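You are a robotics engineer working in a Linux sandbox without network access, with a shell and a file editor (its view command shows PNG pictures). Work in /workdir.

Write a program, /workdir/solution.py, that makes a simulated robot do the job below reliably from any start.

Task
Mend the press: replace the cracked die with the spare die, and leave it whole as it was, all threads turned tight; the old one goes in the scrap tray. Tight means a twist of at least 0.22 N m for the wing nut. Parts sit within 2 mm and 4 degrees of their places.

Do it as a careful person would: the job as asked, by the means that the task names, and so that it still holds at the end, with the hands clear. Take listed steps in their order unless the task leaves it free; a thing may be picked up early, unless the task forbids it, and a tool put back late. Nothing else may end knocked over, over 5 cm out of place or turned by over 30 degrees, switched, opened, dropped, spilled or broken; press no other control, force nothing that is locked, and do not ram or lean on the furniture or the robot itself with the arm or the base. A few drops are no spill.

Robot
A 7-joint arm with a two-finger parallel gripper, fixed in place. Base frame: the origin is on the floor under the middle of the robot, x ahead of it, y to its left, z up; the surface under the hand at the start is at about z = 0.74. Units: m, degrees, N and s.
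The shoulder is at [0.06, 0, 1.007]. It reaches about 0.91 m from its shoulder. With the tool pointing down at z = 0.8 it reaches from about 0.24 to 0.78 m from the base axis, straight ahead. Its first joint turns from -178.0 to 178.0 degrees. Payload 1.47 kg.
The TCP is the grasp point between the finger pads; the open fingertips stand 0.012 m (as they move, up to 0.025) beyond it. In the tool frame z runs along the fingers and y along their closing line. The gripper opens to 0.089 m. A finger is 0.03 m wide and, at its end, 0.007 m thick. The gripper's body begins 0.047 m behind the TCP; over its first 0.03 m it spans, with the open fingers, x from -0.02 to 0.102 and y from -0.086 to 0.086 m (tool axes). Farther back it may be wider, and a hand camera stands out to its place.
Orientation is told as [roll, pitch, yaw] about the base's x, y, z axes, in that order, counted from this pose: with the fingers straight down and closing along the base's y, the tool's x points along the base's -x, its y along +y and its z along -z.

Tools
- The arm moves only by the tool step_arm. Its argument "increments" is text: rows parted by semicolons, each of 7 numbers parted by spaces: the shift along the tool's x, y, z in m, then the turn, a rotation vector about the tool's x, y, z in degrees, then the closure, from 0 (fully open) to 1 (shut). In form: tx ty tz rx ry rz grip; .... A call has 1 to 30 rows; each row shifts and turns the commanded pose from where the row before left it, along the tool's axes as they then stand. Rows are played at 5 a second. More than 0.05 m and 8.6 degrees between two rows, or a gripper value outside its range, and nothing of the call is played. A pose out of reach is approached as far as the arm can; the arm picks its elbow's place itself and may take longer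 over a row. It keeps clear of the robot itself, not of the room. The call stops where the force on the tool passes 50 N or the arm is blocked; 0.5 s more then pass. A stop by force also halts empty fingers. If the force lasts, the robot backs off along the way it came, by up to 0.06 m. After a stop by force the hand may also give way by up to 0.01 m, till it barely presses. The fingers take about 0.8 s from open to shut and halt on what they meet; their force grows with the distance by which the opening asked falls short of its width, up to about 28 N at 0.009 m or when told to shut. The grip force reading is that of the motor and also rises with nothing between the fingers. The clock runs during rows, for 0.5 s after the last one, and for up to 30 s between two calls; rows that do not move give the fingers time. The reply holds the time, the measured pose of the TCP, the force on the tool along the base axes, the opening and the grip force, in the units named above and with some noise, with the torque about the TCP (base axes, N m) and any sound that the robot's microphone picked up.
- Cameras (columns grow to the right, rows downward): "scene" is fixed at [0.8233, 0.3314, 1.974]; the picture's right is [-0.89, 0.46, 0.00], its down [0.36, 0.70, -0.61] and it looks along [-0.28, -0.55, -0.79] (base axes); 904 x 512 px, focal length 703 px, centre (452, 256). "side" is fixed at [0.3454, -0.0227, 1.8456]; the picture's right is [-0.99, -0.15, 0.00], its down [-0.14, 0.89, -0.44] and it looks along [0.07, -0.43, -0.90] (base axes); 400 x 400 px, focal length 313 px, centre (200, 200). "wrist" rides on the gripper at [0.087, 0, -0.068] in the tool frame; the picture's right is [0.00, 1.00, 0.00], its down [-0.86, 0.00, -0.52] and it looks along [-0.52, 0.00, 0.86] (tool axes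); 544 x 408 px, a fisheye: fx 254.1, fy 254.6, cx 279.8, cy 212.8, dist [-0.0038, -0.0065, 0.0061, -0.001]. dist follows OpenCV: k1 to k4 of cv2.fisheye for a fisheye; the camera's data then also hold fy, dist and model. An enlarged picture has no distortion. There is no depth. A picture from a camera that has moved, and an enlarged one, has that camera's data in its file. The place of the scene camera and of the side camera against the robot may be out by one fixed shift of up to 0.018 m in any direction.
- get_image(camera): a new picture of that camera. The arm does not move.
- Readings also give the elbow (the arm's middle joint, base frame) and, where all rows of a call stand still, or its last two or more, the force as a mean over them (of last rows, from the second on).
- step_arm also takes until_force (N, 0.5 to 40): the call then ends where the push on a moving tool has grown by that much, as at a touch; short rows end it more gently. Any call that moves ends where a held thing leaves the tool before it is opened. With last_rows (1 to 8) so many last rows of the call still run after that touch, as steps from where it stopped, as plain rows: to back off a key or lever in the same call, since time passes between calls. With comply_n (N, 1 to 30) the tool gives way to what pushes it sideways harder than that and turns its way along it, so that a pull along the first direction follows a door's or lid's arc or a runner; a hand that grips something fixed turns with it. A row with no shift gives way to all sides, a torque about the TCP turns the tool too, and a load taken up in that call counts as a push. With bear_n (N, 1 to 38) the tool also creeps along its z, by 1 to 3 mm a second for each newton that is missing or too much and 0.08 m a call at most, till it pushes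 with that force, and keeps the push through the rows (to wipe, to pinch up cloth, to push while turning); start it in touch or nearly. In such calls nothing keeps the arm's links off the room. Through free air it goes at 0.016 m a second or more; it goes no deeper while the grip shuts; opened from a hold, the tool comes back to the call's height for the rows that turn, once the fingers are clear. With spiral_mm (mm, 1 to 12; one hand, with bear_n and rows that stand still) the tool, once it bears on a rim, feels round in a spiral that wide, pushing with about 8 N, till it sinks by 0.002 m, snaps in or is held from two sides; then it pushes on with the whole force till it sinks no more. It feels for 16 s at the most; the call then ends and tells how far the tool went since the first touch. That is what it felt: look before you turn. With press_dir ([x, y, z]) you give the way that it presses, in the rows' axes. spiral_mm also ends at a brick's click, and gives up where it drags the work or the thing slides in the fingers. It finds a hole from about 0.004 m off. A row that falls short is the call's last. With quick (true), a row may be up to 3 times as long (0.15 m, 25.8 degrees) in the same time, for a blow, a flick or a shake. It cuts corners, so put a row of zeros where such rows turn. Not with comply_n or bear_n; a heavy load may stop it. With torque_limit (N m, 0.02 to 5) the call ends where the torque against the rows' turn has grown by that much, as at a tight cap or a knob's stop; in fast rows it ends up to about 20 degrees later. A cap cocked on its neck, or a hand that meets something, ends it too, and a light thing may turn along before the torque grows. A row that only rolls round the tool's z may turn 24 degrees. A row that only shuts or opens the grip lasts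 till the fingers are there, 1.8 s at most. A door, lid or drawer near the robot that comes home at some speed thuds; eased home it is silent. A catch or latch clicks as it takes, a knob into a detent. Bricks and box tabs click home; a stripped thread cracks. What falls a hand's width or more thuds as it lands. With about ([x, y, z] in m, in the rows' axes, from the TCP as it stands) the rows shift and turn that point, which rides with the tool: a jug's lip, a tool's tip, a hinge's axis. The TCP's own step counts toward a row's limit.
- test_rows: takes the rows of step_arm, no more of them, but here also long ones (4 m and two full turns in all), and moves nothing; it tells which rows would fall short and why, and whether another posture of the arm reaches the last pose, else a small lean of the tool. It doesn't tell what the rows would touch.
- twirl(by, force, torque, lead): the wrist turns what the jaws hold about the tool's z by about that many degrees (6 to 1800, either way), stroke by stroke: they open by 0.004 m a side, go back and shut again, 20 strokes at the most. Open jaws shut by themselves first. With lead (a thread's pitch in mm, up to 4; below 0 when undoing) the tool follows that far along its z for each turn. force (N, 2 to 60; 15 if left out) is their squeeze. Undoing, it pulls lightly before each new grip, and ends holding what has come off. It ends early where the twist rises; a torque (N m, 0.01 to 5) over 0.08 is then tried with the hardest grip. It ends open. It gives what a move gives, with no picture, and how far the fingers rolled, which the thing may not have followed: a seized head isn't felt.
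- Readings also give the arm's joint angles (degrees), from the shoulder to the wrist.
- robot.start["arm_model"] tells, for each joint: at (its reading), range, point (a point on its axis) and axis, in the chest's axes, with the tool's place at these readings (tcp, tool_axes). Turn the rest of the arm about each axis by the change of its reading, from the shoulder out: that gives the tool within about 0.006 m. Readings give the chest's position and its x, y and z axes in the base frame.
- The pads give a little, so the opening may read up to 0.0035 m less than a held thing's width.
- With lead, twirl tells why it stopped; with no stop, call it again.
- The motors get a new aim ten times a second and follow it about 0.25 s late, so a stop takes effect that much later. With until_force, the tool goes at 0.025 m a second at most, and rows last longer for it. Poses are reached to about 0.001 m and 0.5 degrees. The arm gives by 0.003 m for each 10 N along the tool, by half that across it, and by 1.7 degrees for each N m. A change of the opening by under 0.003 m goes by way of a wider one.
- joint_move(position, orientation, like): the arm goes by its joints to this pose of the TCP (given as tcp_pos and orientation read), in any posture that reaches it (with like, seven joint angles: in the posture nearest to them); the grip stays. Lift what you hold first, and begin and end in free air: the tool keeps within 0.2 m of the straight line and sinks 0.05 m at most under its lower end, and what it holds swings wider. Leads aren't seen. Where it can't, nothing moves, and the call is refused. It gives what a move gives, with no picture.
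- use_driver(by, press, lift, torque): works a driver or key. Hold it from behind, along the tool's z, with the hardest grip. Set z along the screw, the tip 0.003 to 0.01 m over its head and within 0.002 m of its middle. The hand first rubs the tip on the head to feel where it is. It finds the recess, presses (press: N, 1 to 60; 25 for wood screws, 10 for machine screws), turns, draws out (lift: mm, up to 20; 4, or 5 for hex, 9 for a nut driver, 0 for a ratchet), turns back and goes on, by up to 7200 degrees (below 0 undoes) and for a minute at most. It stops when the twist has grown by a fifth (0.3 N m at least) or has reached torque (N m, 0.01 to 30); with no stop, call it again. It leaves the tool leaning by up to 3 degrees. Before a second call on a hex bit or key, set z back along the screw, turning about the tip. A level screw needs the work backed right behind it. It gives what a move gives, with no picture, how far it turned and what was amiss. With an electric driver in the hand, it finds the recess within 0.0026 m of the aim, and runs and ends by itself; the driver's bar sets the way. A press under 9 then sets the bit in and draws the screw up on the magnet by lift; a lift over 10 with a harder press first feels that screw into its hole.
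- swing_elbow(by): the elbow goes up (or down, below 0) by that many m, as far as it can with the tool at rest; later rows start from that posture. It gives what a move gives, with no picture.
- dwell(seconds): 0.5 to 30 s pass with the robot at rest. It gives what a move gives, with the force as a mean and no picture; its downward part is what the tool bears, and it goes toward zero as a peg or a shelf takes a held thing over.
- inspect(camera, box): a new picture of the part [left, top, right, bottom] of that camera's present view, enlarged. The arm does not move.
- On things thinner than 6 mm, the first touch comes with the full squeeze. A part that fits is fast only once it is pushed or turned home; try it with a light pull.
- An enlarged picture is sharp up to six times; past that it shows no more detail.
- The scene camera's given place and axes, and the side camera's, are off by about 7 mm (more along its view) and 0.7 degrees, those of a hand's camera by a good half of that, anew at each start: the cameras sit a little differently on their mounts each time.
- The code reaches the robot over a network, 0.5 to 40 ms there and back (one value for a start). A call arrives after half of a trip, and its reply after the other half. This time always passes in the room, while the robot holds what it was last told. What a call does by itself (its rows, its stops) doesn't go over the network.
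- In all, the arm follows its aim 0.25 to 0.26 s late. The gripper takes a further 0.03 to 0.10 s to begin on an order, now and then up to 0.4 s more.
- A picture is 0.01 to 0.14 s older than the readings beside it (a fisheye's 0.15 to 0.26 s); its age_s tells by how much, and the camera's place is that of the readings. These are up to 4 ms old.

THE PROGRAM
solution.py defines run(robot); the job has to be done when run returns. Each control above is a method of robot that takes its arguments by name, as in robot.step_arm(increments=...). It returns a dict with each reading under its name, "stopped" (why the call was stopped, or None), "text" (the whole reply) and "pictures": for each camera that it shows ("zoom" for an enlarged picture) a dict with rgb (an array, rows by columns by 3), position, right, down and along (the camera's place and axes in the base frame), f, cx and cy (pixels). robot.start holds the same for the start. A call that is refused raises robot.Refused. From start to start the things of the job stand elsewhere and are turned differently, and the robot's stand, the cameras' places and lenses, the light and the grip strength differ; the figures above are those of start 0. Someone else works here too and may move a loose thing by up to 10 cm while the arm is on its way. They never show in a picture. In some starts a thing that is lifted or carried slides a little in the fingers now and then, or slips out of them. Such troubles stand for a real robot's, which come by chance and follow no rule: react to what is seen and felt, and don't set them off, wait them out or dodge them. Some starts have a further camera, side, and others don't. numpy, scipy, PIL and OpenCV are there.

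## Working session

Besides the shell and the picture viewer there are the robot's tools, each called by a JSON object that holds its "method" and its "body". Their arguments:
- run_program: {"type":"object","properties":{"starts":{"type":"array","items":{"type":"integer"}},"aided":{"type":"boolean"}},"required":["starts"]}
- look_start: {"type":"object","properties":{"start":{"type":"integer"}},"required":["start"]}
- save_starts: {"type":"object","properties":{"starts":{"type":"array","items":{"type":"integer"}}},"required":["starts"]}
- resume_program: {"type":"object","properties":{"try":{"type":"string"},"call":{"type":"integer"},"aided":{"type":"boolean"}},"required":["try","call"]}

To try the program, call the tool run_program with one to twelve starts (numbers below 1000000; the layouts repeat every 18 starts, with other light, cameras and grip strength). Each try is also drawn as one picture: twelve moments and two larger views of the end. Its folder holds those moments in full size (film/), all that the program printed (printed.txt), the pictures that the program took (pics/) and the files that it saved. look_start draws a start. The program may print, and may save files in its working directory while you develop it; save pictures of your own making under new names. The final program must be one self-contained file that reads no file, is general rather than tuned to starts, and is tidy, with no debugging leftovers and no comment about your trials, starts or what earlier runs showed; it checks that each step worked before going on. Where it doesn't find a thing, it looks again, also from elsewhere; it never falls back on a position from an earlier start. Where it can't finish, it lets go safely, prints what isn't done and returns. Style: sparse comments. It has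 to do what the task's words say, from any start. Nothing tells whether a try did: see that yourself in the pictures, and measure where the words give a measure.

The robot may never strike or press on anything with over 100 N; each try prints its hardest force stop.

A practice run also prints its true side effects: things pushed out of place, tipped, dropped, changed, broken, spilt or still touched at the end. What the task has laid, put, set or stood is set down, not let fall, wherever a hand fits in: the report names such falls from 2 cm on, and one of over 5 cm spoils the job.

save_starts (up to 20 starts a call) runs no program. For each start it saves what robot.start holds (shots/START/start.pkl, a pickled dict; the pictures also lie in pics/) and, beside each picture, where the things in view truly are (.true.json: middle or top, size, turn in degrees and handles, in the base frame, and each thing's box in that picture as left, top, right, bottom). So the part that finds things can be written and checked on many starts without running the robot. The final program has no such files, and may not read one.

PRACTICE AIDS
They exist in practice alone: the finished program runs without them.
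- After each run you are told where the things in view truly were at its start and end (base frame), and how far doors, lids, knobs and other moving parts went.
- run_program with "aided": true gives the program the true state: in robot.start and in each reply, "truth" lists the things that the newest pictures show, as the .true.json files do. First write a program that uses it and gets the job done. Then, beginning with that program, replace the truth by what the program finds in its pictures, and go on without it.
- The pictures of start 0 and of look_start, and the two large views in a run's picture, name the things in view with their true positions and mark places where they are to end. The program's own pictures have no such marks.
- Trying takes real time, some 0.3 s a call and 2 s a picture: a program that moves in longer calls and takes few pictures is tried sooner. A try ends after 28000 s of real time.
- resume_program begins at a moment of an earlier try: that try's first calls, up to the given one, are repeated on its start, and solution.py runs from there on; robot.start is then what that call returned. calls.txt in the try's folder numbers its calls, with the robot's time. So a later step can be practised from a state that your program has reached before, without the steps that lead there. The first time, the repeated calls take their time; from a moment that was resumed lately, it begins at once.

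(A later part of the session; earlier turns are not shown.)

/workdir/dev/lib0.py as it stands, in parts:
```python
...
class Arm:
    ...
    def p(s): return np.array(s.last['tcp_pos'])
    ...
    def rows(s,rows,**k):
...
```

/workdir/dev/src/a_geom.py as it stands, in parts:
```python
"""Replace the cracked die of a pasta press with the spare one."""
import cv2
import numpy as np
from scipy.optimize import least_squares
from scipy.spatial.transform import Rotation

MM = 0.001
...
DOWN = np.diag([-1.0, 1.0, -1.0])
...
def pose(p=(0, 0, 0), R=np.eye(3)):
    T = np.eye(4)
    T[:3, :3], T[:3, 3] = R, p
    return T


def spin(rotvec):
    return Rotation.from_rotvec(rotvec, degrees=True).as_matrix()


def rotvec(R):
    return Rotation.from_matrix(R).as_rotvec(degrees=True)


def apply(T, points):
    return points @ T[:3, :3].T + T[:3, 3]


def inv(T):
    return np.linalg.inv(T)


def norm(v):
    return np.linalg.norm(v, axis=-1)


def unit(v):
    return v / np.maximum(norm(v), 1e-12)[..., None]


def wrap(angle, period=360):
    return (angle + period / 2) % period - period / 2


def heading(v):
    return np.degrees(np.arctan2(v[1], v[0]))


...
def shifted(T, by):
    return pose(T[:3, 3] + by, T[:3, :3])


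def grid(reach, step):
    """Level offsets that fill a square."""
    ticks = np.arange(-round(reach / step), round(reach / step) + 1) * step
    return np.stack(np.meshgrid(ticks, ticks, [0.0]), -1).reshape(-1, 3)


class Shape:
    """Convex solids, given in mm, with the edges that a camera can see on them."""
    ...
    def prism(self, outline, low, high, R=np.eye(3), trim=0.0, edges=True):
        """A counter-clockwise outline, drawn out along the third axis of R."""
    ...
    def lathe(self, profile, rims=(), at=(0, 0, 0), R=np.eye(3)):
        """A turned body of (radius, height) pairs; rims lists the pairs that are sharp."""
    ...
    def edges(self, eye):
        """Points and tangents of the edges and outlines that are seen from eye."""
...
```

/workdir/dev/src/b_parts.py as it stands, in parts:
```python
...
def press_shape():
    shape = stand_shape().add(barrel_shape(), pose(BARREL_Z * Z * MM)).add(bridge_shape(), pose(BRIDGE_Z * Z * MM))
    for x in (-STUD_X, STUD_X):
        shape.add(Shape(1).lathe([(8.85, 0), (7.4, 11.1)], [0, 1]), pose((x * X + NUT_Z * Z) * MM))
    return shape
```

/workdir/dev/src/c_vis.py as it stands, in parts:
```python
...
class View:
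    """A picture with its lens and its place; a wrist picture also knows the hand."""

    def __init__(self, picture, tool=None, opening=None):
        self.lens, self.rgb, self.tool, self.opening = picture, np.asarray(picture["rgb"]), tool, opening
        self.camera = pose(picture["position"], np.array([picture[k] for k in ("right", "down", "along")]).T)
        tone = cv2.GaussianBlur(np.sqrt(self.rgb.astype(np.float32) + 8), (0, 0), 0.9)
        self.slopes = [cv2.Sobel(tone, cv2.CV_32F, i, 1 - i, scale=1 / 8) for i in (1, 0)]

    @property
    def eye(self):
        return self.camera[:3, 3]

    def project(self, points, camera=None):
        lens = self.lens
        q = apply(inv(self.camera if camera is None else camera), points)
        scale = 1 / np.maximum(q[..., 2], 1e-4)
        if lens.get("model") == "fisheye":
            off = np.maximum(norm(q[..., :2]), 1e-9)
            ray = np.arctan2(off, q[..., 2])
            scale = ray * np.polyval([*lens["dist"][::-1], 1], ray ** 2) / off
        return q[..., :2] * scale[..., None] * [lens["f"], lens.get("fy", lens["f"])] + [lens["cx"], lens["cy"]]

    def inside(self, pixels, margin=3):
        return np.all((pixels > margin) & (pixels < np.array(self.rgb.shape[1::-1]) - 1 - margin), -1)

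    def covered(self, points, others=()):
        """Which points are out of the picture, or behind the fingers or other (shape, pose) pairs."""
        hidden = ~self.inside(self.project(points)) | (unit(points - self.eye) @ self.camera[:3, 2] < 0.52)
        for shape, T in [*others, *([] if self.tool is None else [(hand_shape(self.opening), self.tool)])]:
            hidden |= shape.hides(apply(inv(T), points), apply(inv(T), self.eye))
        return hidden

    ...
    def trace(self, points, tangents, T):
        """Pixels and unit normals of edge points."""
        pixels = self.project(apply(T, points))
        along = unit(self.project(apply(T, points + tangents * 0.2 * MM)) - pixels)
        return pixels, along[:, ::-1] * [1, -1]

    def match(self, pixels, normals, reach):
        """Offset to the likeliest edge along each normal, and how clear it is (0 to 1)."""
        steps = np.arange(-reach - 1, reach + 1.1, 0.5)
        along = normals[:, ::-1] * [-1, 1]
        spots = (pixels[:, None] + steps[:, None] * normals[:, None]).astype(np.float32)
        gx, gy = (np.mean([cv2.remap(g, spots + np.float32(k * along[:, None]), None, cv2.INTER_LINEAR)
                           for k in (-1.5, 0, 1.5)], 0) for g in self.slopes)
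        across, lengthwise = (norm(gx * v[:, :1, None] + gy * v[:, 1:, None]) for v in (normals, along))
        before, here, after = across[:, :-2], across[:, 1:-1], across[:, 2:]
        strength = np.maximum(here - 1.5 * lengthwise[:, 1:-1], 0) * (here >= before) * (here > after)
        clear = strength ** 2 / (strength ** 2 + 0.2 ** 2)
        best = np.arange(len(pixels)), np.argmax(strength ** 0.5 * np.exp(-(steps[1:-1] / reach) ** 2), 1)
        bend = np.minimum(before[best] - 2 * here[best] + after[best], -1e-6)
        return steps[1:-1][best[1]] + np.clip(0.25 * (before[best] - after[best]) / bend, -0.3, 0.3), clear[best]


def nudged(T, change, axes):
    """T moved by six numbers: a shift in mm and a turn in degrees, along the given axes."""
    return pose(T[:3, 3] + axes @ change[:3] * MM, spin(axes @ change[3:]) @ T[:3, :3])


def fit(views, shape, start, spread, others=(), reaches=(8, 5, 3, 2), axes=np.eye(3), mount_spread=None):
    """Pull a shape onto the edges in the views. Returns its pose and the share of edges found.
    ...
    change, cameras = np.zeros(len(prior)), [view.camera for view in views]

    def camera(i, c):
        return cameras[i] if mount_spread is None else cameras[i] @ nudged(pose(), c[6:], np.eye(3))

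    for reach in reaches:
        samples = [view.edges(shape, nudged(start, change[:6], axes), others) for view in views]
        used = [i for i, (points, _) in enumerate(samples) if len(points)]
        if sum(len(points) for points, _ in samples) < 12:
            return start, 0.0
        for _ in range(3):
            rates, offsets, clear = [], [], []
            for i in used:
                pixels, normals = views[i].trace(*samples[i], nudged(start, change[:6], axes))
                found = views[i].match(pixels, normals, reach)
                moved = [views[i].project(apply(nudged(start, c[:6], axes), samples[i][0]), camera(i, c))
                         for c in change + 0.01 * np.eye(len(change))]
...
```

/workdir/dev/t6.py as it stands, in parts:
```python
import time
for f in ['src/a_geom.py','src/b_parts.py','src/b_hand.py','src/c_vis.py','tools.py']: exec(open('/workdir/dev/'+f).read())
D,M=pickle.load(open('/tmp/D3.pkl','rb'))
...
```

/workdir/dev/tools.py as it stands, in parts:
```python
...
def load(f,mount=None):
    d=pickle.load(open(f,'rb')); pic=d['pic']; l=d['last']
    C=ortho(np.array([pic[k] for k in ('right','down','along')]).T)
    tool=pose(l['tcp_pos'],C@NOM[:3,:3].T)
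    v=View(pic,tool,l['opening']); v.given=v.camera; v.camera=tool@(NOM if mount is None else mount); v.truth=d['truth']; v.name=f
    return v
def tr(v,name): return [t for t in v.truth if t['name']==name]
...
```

View /tmp/m.png

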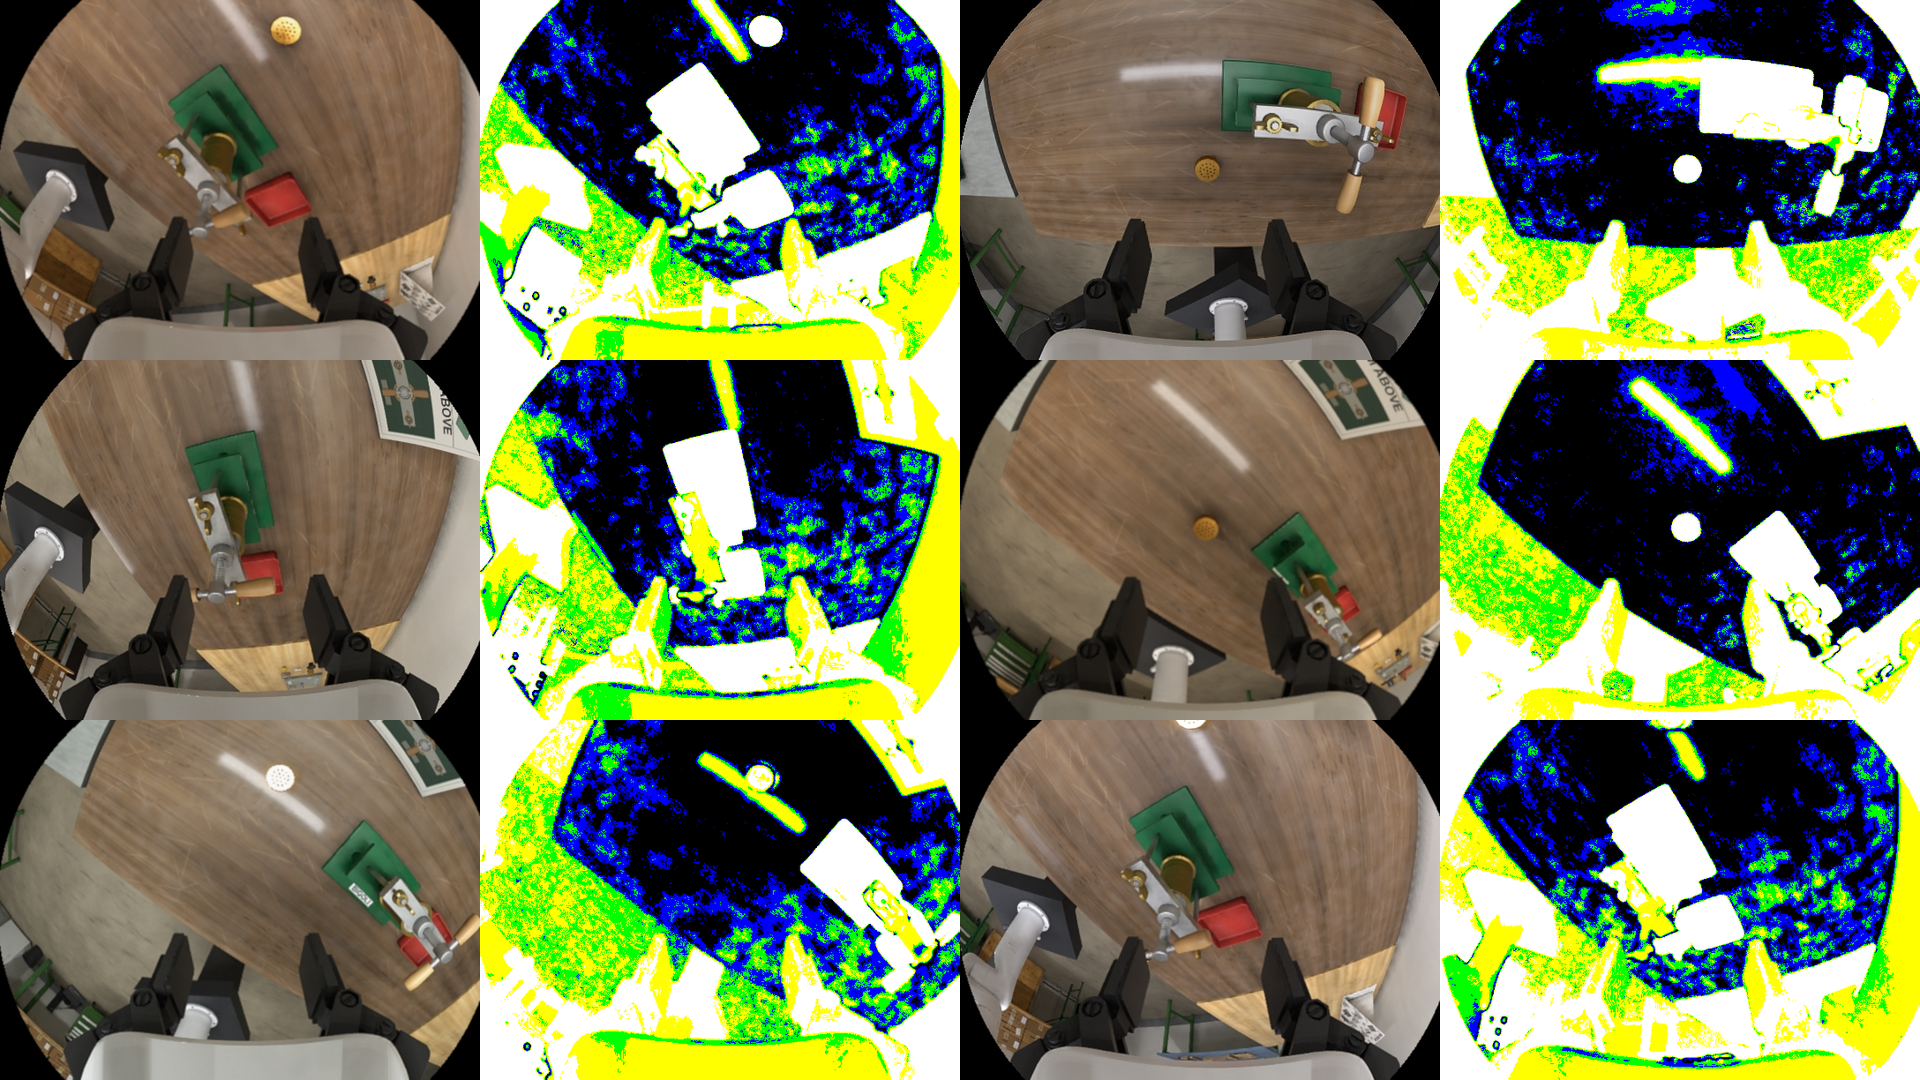

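```bash
cd /workdir/dev && cat > src/b_hand.py <<'EOF'
def tip_length(opening):
    """How far the fingertips stand beyond the TCP."""
    return np.interp(opening / MM, [15, 27, 44, 62, 75, 89], [25, 24.8, 23.6, 20.7, 17.2, 12]) * MM


@lru_cache(maxsize=None)
def hand_shape(opening_mm, whole=False):
    gap, tip = opening_mm / 2, tip_length(opening_mm * MM) / MM
    shape = Shape().box((-30, 30), (-53, 53), (-100, -47), edges=False)
    for side in (np.eye(3), spin(180 * Z)):
        shape.box((-16.5, 16.5), (gap, gap + 7.5), (tip - 50, tip), R=side, edges=False)
        shape.box((-16.5, 16.5), (gap, gap + 15), (tip - 50, tip - 15), R=side, edges=False)
        knuckle = [(gap, -82), (gap + 45, -82), (gap + 45, tip - 60), (gap + 20, tip - 35), (gap, tip - 35)]
        shape.prism(knuckle, -17, 17, side @ np.array([Y, Z, X]).T, edges=False)
    if whole:
        shape.box((0, 112), (-16, 16), (-130, -62), edges=False).box((-57, 0), (-20, 20), (-150, -82), edges=False)
        shape.lathe([(50, -260), (42, -150), (38, -65)])
    return shape


class Part:
    """A thing of the job. Its origin lies on its axis, foot mm above its lowest point.

    holds lists (height of the contact, closing axis or None if it is round, width, depth of the fingertips) in mm.
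    """

    def __init__(self, name, shape, symmetry, holds=(), seat=(0, 0, 0), entry=0):
        self.name, self.shape, self.symmetry, self.holds = name, shape, symmetry, holds
        self.seat, self.entry = pose(np.array(seat) * MM), entry * MM
        low, high = shape.skin.min(0), shape.skin.max(0)
        self.foot, self.middle = -low[2], (low + high) / 2
        self.radius = norm(shape.skin - self.middle).max()
        self.pose = None

    def centre(self, T=None):
        return apply(self.pose if T is None else T, self.middle)

    def turns(self, T):
        """The poses in which the part looks just as in T."""
        return [T @ pose(R=spin(a * Z)) for a in np.arange(0, 360, self.symmetry or 15)]


EOF
python3 - <<'EOF'
s=open('src/a_geom.py').read()
s=s.replace('import cv2\nimport numpy as np\nfrom scipy.optimize import least_squares\n','from functools import cached_property, lru_cache\nfrom itertools import product\n\nimport cv2\nimport numpy as np\n')
s=s.replace('''def grid(''','''def placed(p, R, point):
    """The pose with rotation R that brings a point of the body to p."""
    return pose(p - R @ point, R)


def level(v):
    return v * [1, 1, 0]


def grid(''')
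open('src/a_geom.py','w').write(s)
s=open('src/c_vis.py').read()
s=s.replace('''        self.camera = pose(picture["position"], np.array([picture[k] for k in ("right", "down", "along")]).T)
        tone = cv2.GaussianBlur(np.sqrt(self.rgb.astype(np.float32) + 8), (0, 0), 0.9)
        self.slopes = [cv2.Sobel(tone, cv2.CV_32F, i, 1 - i, scale=1 / 8) for i in (1, 0)]

''','''        axes = np.array([picture[k] for k in ("right", "down", "along")]).T
        self.camera = pose(picture["position"], Rotation.from_matrix(axes).as_matrix())
        self.maps = {}

    @cached_property
    def slopes(self):
        tone = cv2.GaussianBlur(np.sqrt(self.rgb.astype(np.float32) + 8), (0, 0), 0.9)
        return [cv2.Sobel(tone, cv2.CV_32F, i, 1 - i, scale=1 / 8) for i in (1, 0)]

    @cached_property
    def tint(self):
        """Hue, saturation and brightness on scales that suit wood."""
        tone = np.log(cv2.GaussianBlur(self.rgb.astype(np.float32), (0, 0), 1.5) + 10)
        return tone @ np.float32([[1, -2, 1], [1, 0, -1], [0, 1, 0]]).T

''')
s=s.replace('''    def inside(self, pixels, margin=3):
        return np.all((pixels > margin) & (pixels < np.array(self.rgb.shape[1::-1]) - 1 - margin), -1)
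''','''    def pixels(self, points):
        return np.clip(np.rint(self.project(points)), 0, self.size - 1).astype(int)

    def tint_at(self, points):
        pixels = self.pixels(points)
        return self.tint[pixels[..., 1], pixels[..., 0]]

    def pixel_size(self, point):
        across = unit(np.cross(point - self.eye, self.camera[:3, 1]))
        return MM / norm(self.project(point + across * MM) - self.project(point))
''')
s=s.replace('''    def project(self''','''    @property
    def size(self):
        return np.array(self.rgb.shape[1::-1])

    def project(self''')
s=s.replace('''        hidden = ~self.inside(self.project(points)) | (unit(points - self.eye) @ self.camera[:3, 2] < 0.52)
        for shape, T in [*others, *([] if self.tool is None else [(hand_shape(self.opening), self.tool)])]:
''','''        pixels = self.project(points)
        hidden = np.any((pixels < 3) | (pixels > self.size - 4), -1) | (unit(points - self.eye) @ self.camera[:3, 2] < 0.52)
        hand = [] if self.tool is None else [(hand_shape(round(self.opening / MM)), self.tool)]
        for shape, T in [*others, *hand]:
''')
s=s.replace('''def nudged(''','''    def edge_maps(self, slack):
        """For eight directions, how near each pixel is to an edge that faces that way."""
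        if slack not in self.maps:
            (gx, gy), maps = self.slopes, []
            disc = cv2.getStructuringElement(cv2.MORPH_ELLIPSE, (2 * slack - 1, 2 * slack - 1))
            for turn in np.arange(8) * np.pi / 8:
                cos, sin = np.float32([np.cos(turn), np.sin(turn)])
                strength = np.maximum(norm(gx * cos + gy * sin) - 1.5 * norm(gy * cos - gx * sin), 0) ** 2
                maps.append(cv2.GaussianBlur(cv2.dilate(strength / (strength + 0.4 ** 2), disc), (0, 0), slack / 2))
            self.maps[slack] = np.array(maps)
        return self.maps[slack]


def scan(view, shape, starts, offsets, step):
    """Slide each start pose over the offsets. Returns (score, pose) for each start, the best first."""
    maps = view.edge_maps(int(np.clip(round(0.5 * step / view.pixel_size(starts[0][:3, 3])), 1, 12)))
    found = []
    for T in starts:
        points, tangents = view.edges(shape, T)
        if len(points) >= 30:
            some = np.linspace(0, len(points) - 1, min(len(points), 150)).astype(int)
            normals = view.trace(points[some], tangents[some], T)[1]
            ways = np.rint(heading(normals.T) / 22.5).astype(int) % 8
            pixels = view.pixels(apply(T, points[some]) + offsets[:, None])
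            scores = maps[ways, pixels[..., 1], pixels[..., 0]].sum(1) / (len(some) + 15)
            found.append((scores.max(), shifted(T, offsets[scores.argmax()])))
    return sorted(found, key=lambda pair: -pair[0])


def search(view, shape, starts, offsets, step, spread, others=(), axes=np.eye(3), tries=5):
    """Scan, then fit the best few. Returns the best pose and its share of edges found."""
    reach = float(np.clip(step / view.pixel_size(starts[0][:3, 3]), 3, 16))
    fits = [fit([view], shape, T, spread, others, np.geomspace(reach, 2, 3), axes)
            for _, T in scan(view, shape, starts, offsets, step)[:tries]]
    return max(fits, key=lambda pair: pair[1], default=(starts[0], 0.0))


def nudged(''')
s=s.replace("-0.3, 0.3), clear[best]\n\n\n","-0.3, 0.3), clear[best]\n\n")
s=s.replace("""        if sum(len(points) for points, _ in samples) < 12:""","""        if sum(len(points) for points, _ in samples) < 25:""")
open('src/c_vis.py','w').write(s)
EOF
cat > src/d_arm.py <<'EOF'

# --------------------------------------------------------------------- arm

class Trouble(Exception):
    """A step did not work out."""


class Arm:
    FULL_OPENING = 0.0889

    def __init__(self, robot):
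        self.robot, self.model = robot, robot.start["arm_model"]
        self.chest = np.array(robot.start["chest position"])
        self.shoulder = self.chest + self.model["point"][1]
        self.read(robot.start)
        self.aim, self.closure = self.tool, 1 - self.opening / self.FULL_OPENING
        self.wide = View(robot.start["pictures"]["wrist"], self.tool, self.opening)
        self.mount = self.nominal_mount = inv(self.tool) @ self.wide.camera

    def read(self, reply):
        self.reply, self.opening = reply, reply["opening"]
        self.tool = pose(reply["tcp_pos"], Rotation.from_euler("xyz", reply["orientation"], degrees=True).as_matrix() @ DOWN)

    def joints(self, goal):
        """Joint angles for a tool pose, with the elbow on top, or None if it is out of reach."""
        model, way = self.model, heading(goal[:3, 3] - self.shoulder)
        q = np.array([way, 10, 0, 100, 0, 80, wrap(way - heading(goal[:3, 0]))])
        for _ in range(25):
            link, axes, points = pose(self.chest), [], []
            for axis, point, turn in zip(np.array(model["axis"]), np.array(model["point"]), q - model["at"]):
                axes.append(link[:3, :3] @ axis)
                points.append(apply(link, point))
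                link = link @ placed(point, spin(axis * turn), point)
            tool = link @ pose(model["tcp"], np.array(model["tool_axes"]).T)
            error = np.r_[goal[:3, 3] - tool[:3, 3], 0.3 * np.radians(rotvec(goal[:3, :3] @ tool[:3, :3].T))]
            if norm(error) < 0.5 * MM:
                q[6] = wrap(q[6])
                low, high = np.array(model["range"]).T
                return q if np.all((q > low + 6) & (q < high - 6)) and q[3] > 40 else None
            rates = np.c_[np.cross(axes, tool[:3, 3] - np.array(points)), 0.3 * np.array(axes)].T * [1, 1, 0, 1, 1, 1, 1]
            q = q + np.clip(np.degrees(rates.T @ np.linalg.solve(rates @ rates.T + 1e-4 * np.eye(6), error)), -25, 25)
        return None

    def above(self, T, height):
        """T raised to a height, and drawn toward the shoulder as far as the reach demands."""
        T = shifted(T, max(height - T[2, 3], 0) * Z)
        for back in np.arange(0, 0.3, 0.01):
            goal = shifted(T, back * unit(level(self.shoulder - T[:3, 3])))
            if self.joints(goal) is not None:
                return goal
        return None

    def row(self, shift=(0, 0, 0), turn=(0, 0, 0)):
        return [*shift, *turn, self.closure]

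    def play(self, rows, **options):
        """Play rows. Returns True if a touch or twist that was asked for ended them."""
        for first in range(0, len(rows), 30):
            batch, start = rows[first:first + 30], self.aim
            text = "; ".join(" ".join(f"{value:.6f}" for value in row) for row in batch)
            self.read(self.robot.step_arm(increments=text, **options))
            for row in batch:
                self.aim = self.aim @ pose(row[:3], spin(row[3:6]))
            stopped = self.reply["stopped"]
            if stopped and "until_force" in options:
                way = unit(self.aim[:3, 3] - start[:3, 3])
                self.aim = shifted(self.aim, way * (way @ (self.tool[:3, 3] - self.aim[:3, 3])))
            elif stopped or "bear_n" in options:
                self.aim = self.tool
            if stopped:
                if not options or "left" in stopped:
                    self.aim = self.tool
                    raise Trouble(stopped)
                return True
        return False

    def line(self, goal, step=0.03):
        shift, R = goal[:3, 3] - self.aim[:3, 3], self.aim[:3, :3]
        turn = rotvec(R.T @ goal[:3, :3])
        count = int(max(norm(shift) / step, norm(turn) / 8)) + 1
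        return [self.row((R @ spin(turn * i / count)).T @ shift / count, turn / count) for i in range(count)]

    def move(self, goal, step=0.03, rest=0):
        self.play(self.line(goal, step) + [self.row()] * rest)
        if norm(self.tool[:3, 3] - goal[:3, 3]) > 0.01 or norm(rotvec(self.tool[:3, :3].T @ goal[:3, :3])) > 4:
            self.aim = self.tool
            raise Trouble("the arm fell short of its aim")

    def feel(self, goal, force, step=0.002):
        """Move until the push has grown by force. Returns True on a touch."""
        return self.play(self.line(goal, step), until_force=force)

    def settle(self, goal, within=0.25 * MM):
        """Creep up on a pose by the readings, since a single move misses it by a little."""
        for _ in range(6):
            shift, turn = goal[:3, 3] - self.tool[:3, 3], rotvec(goal[:3, :3] @ self.tool[:3, :3].T)
            if norm(shift * [1, 1, 0.4]) < within and norm(turn) < 0.8 * within / MM:
                break
            self.move(pose(self.aim[:3, 3] + 0.8 * shift, spin(0.8 * turn) @ self.aim[:3, :3]), rest=1)

    def jump(self, goal):
        """Go through free air by the joints, which keeps the elbow on top."""
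        orientation = Rotation.from_matrix(goal[:3, :3] @ DOWN).as_euler("xyz", degrees=True)
        try:
            self.read(self.robot.joint_move(position=goal[:3, 3].tolist(), orientation=orientation.tolist(),
                                            like=self.joints(goal).tolist()))
        except self.robot.Refused:
            return self.move(goal)
        self.aim = self.tool if self.reply["stopped"] else goal
        if self.reply["stopped"]:
            raise Trouble(self.reply["stopped"])

    def set_fingers(self, opening):
        self.closure = float(np.clip(1 - opening / self.FULL_OPENING, 0, 1))

    def fingers(self, opening):
        self.set_fingers(opening)
        self.play([self.row()] * 2)

    def rest(self, seconds=0.5):
        self.read(self.robot.dwell(seconds=seconds))

    def look(self, points=None):
        """A wrist picture; with points, enlarged so that they fill it."""
        if points is None:
            picture = self.robot.get_image(camera="wrist")["pictures"]["wrist"]
        else:
            size = self.wide.size
            pixels = np.clip(self.wide.project(points, self.tool @ self.mount), 0, size)
            half = np.clip(np.ptp(pixels, axis=0).max() / 2 + 4, 50, size.min() / 2 - 1)
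            middle = np.clip((pixels.min(0) + pixels.max(0)) / 2, half, size - half)
            box = [int(value) for value in (*(middle - half), *(middle + half))]
            picture = self.robot.inspect(camera="wrist", box=box)["pictures"]["zoom"]
        view = View(picture, opening=self.opening)
        view.tool = pose(self.tool[:3, 3], view.camera[:3, :3] @ self.nominal_mount[:3, :3].T)
        view.camera = view.tool @ self.mount
        return view

EOF
cat > t7.py <<'EOF'
import time
for f in ['src/a_geom.py','src/b_parts.py','src/b_hand.py','src/c_vis.py','src/d_arm.py','tools.py']: exec(open('/workdir/dev/'+f).read())
D,M=pickle.load(open('/tmp/D3.pkl','rb'))
class Rb: start=pickle.load(open('/workdir/shots/7/start.pkl','rb'))
a=Arm(Rb); t0=time.time()
for r in (0.3,0.5,0.7,0.75,0.77,0.79): print(r,a.joints(pose([r,0,0.775],spin(170*Z)@DOWN)))
print(a.joints(pose([0.4,-0.3,0.8],spin(45*X)@spin(100*Z)@DOWN)),time.time()-t0, a.nominal_mount)
S=press_shape(); rng=np.random.default_rng(0)
for st in [18,21,23,25,28,30]:
    v=load(f'/workdir/runs/017_start{st}/wide.pkl'); t=tr(v,'brass barrel')[0]; c=np.array([*t['centre'][:2],0.74])
    for e in (rng.uniform(-.04,.04,3)*[1,1,0],[0.1,0.17,0]):
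        t0=time.time(); T,sc=search(v,S,[pose(c+e,spin(y*Z)) for y in range(0,180,5)],grid(0.06,0.004),0.004,[10,10,8,1,1,5])
        print(st,(T[:3,3]-c)*1000,round(wrap(heading(T[:3,0])-t['yaw'],180),1),round(sc,2),round(time.time()-t0,1))
EOF
python3 t7.py
```

```text
0.3 None
0.5 [  0.02  14.42   0.   135.14  -0.01  30.44  10.02]
0.7 [ 0.02 45.96  0.   82.3  -0.   51.74 10.01]
0.75 [ 0.01 58.02  0.   60.58 -0.   61.41 10.01]
0.77 [ 0.01 65.18  0.   47.51 -0.   67.3  10.01]
0.79 None
[-54.13  38.61   0.    95.01  24.54  85.82  15.17] 0.013217687606811523 [[-0.   -0.86 -0.52  0.09]
 [ 1.    0.   -0.    0.  ]
 [ 0.   -0.52  0.86 -0.07]
 [ 0.    0.    0.    1.  ]]
18 [-4.01 -1.62 -7.3 ] 0.1 0.58 1.6
18 [ 46.03 173.39  -3.74] -4.1 0.1 1.4
21 [-0.06  0.66 -1.97] -0.2 0.7 1.4
21 [143.06 108.38   6.05] -0.4 0.15 1.3
23 [-1.32  1.76 -4.53] -0.2 0.65 1.4
23 [137.56 126.18  -2.71] 1.1 0.17 1.3
25 [-0.95  2.84 -1.06] -0.5 0.62 1.4
25 [166.57 227.53 -11.91] -2.2 0.13 1.4
28 [ 0.44  0.3  -7.05] 0.3 0.66 1.4
28 [ 96.86 136.68  -6.61] -0.7 0.19 1.3
30 [ 1.3  -1.08 -2.03] -0.0 0.65 1.4
30 [128.58 188.18   4.16] -12.2 0.08 1.3
```

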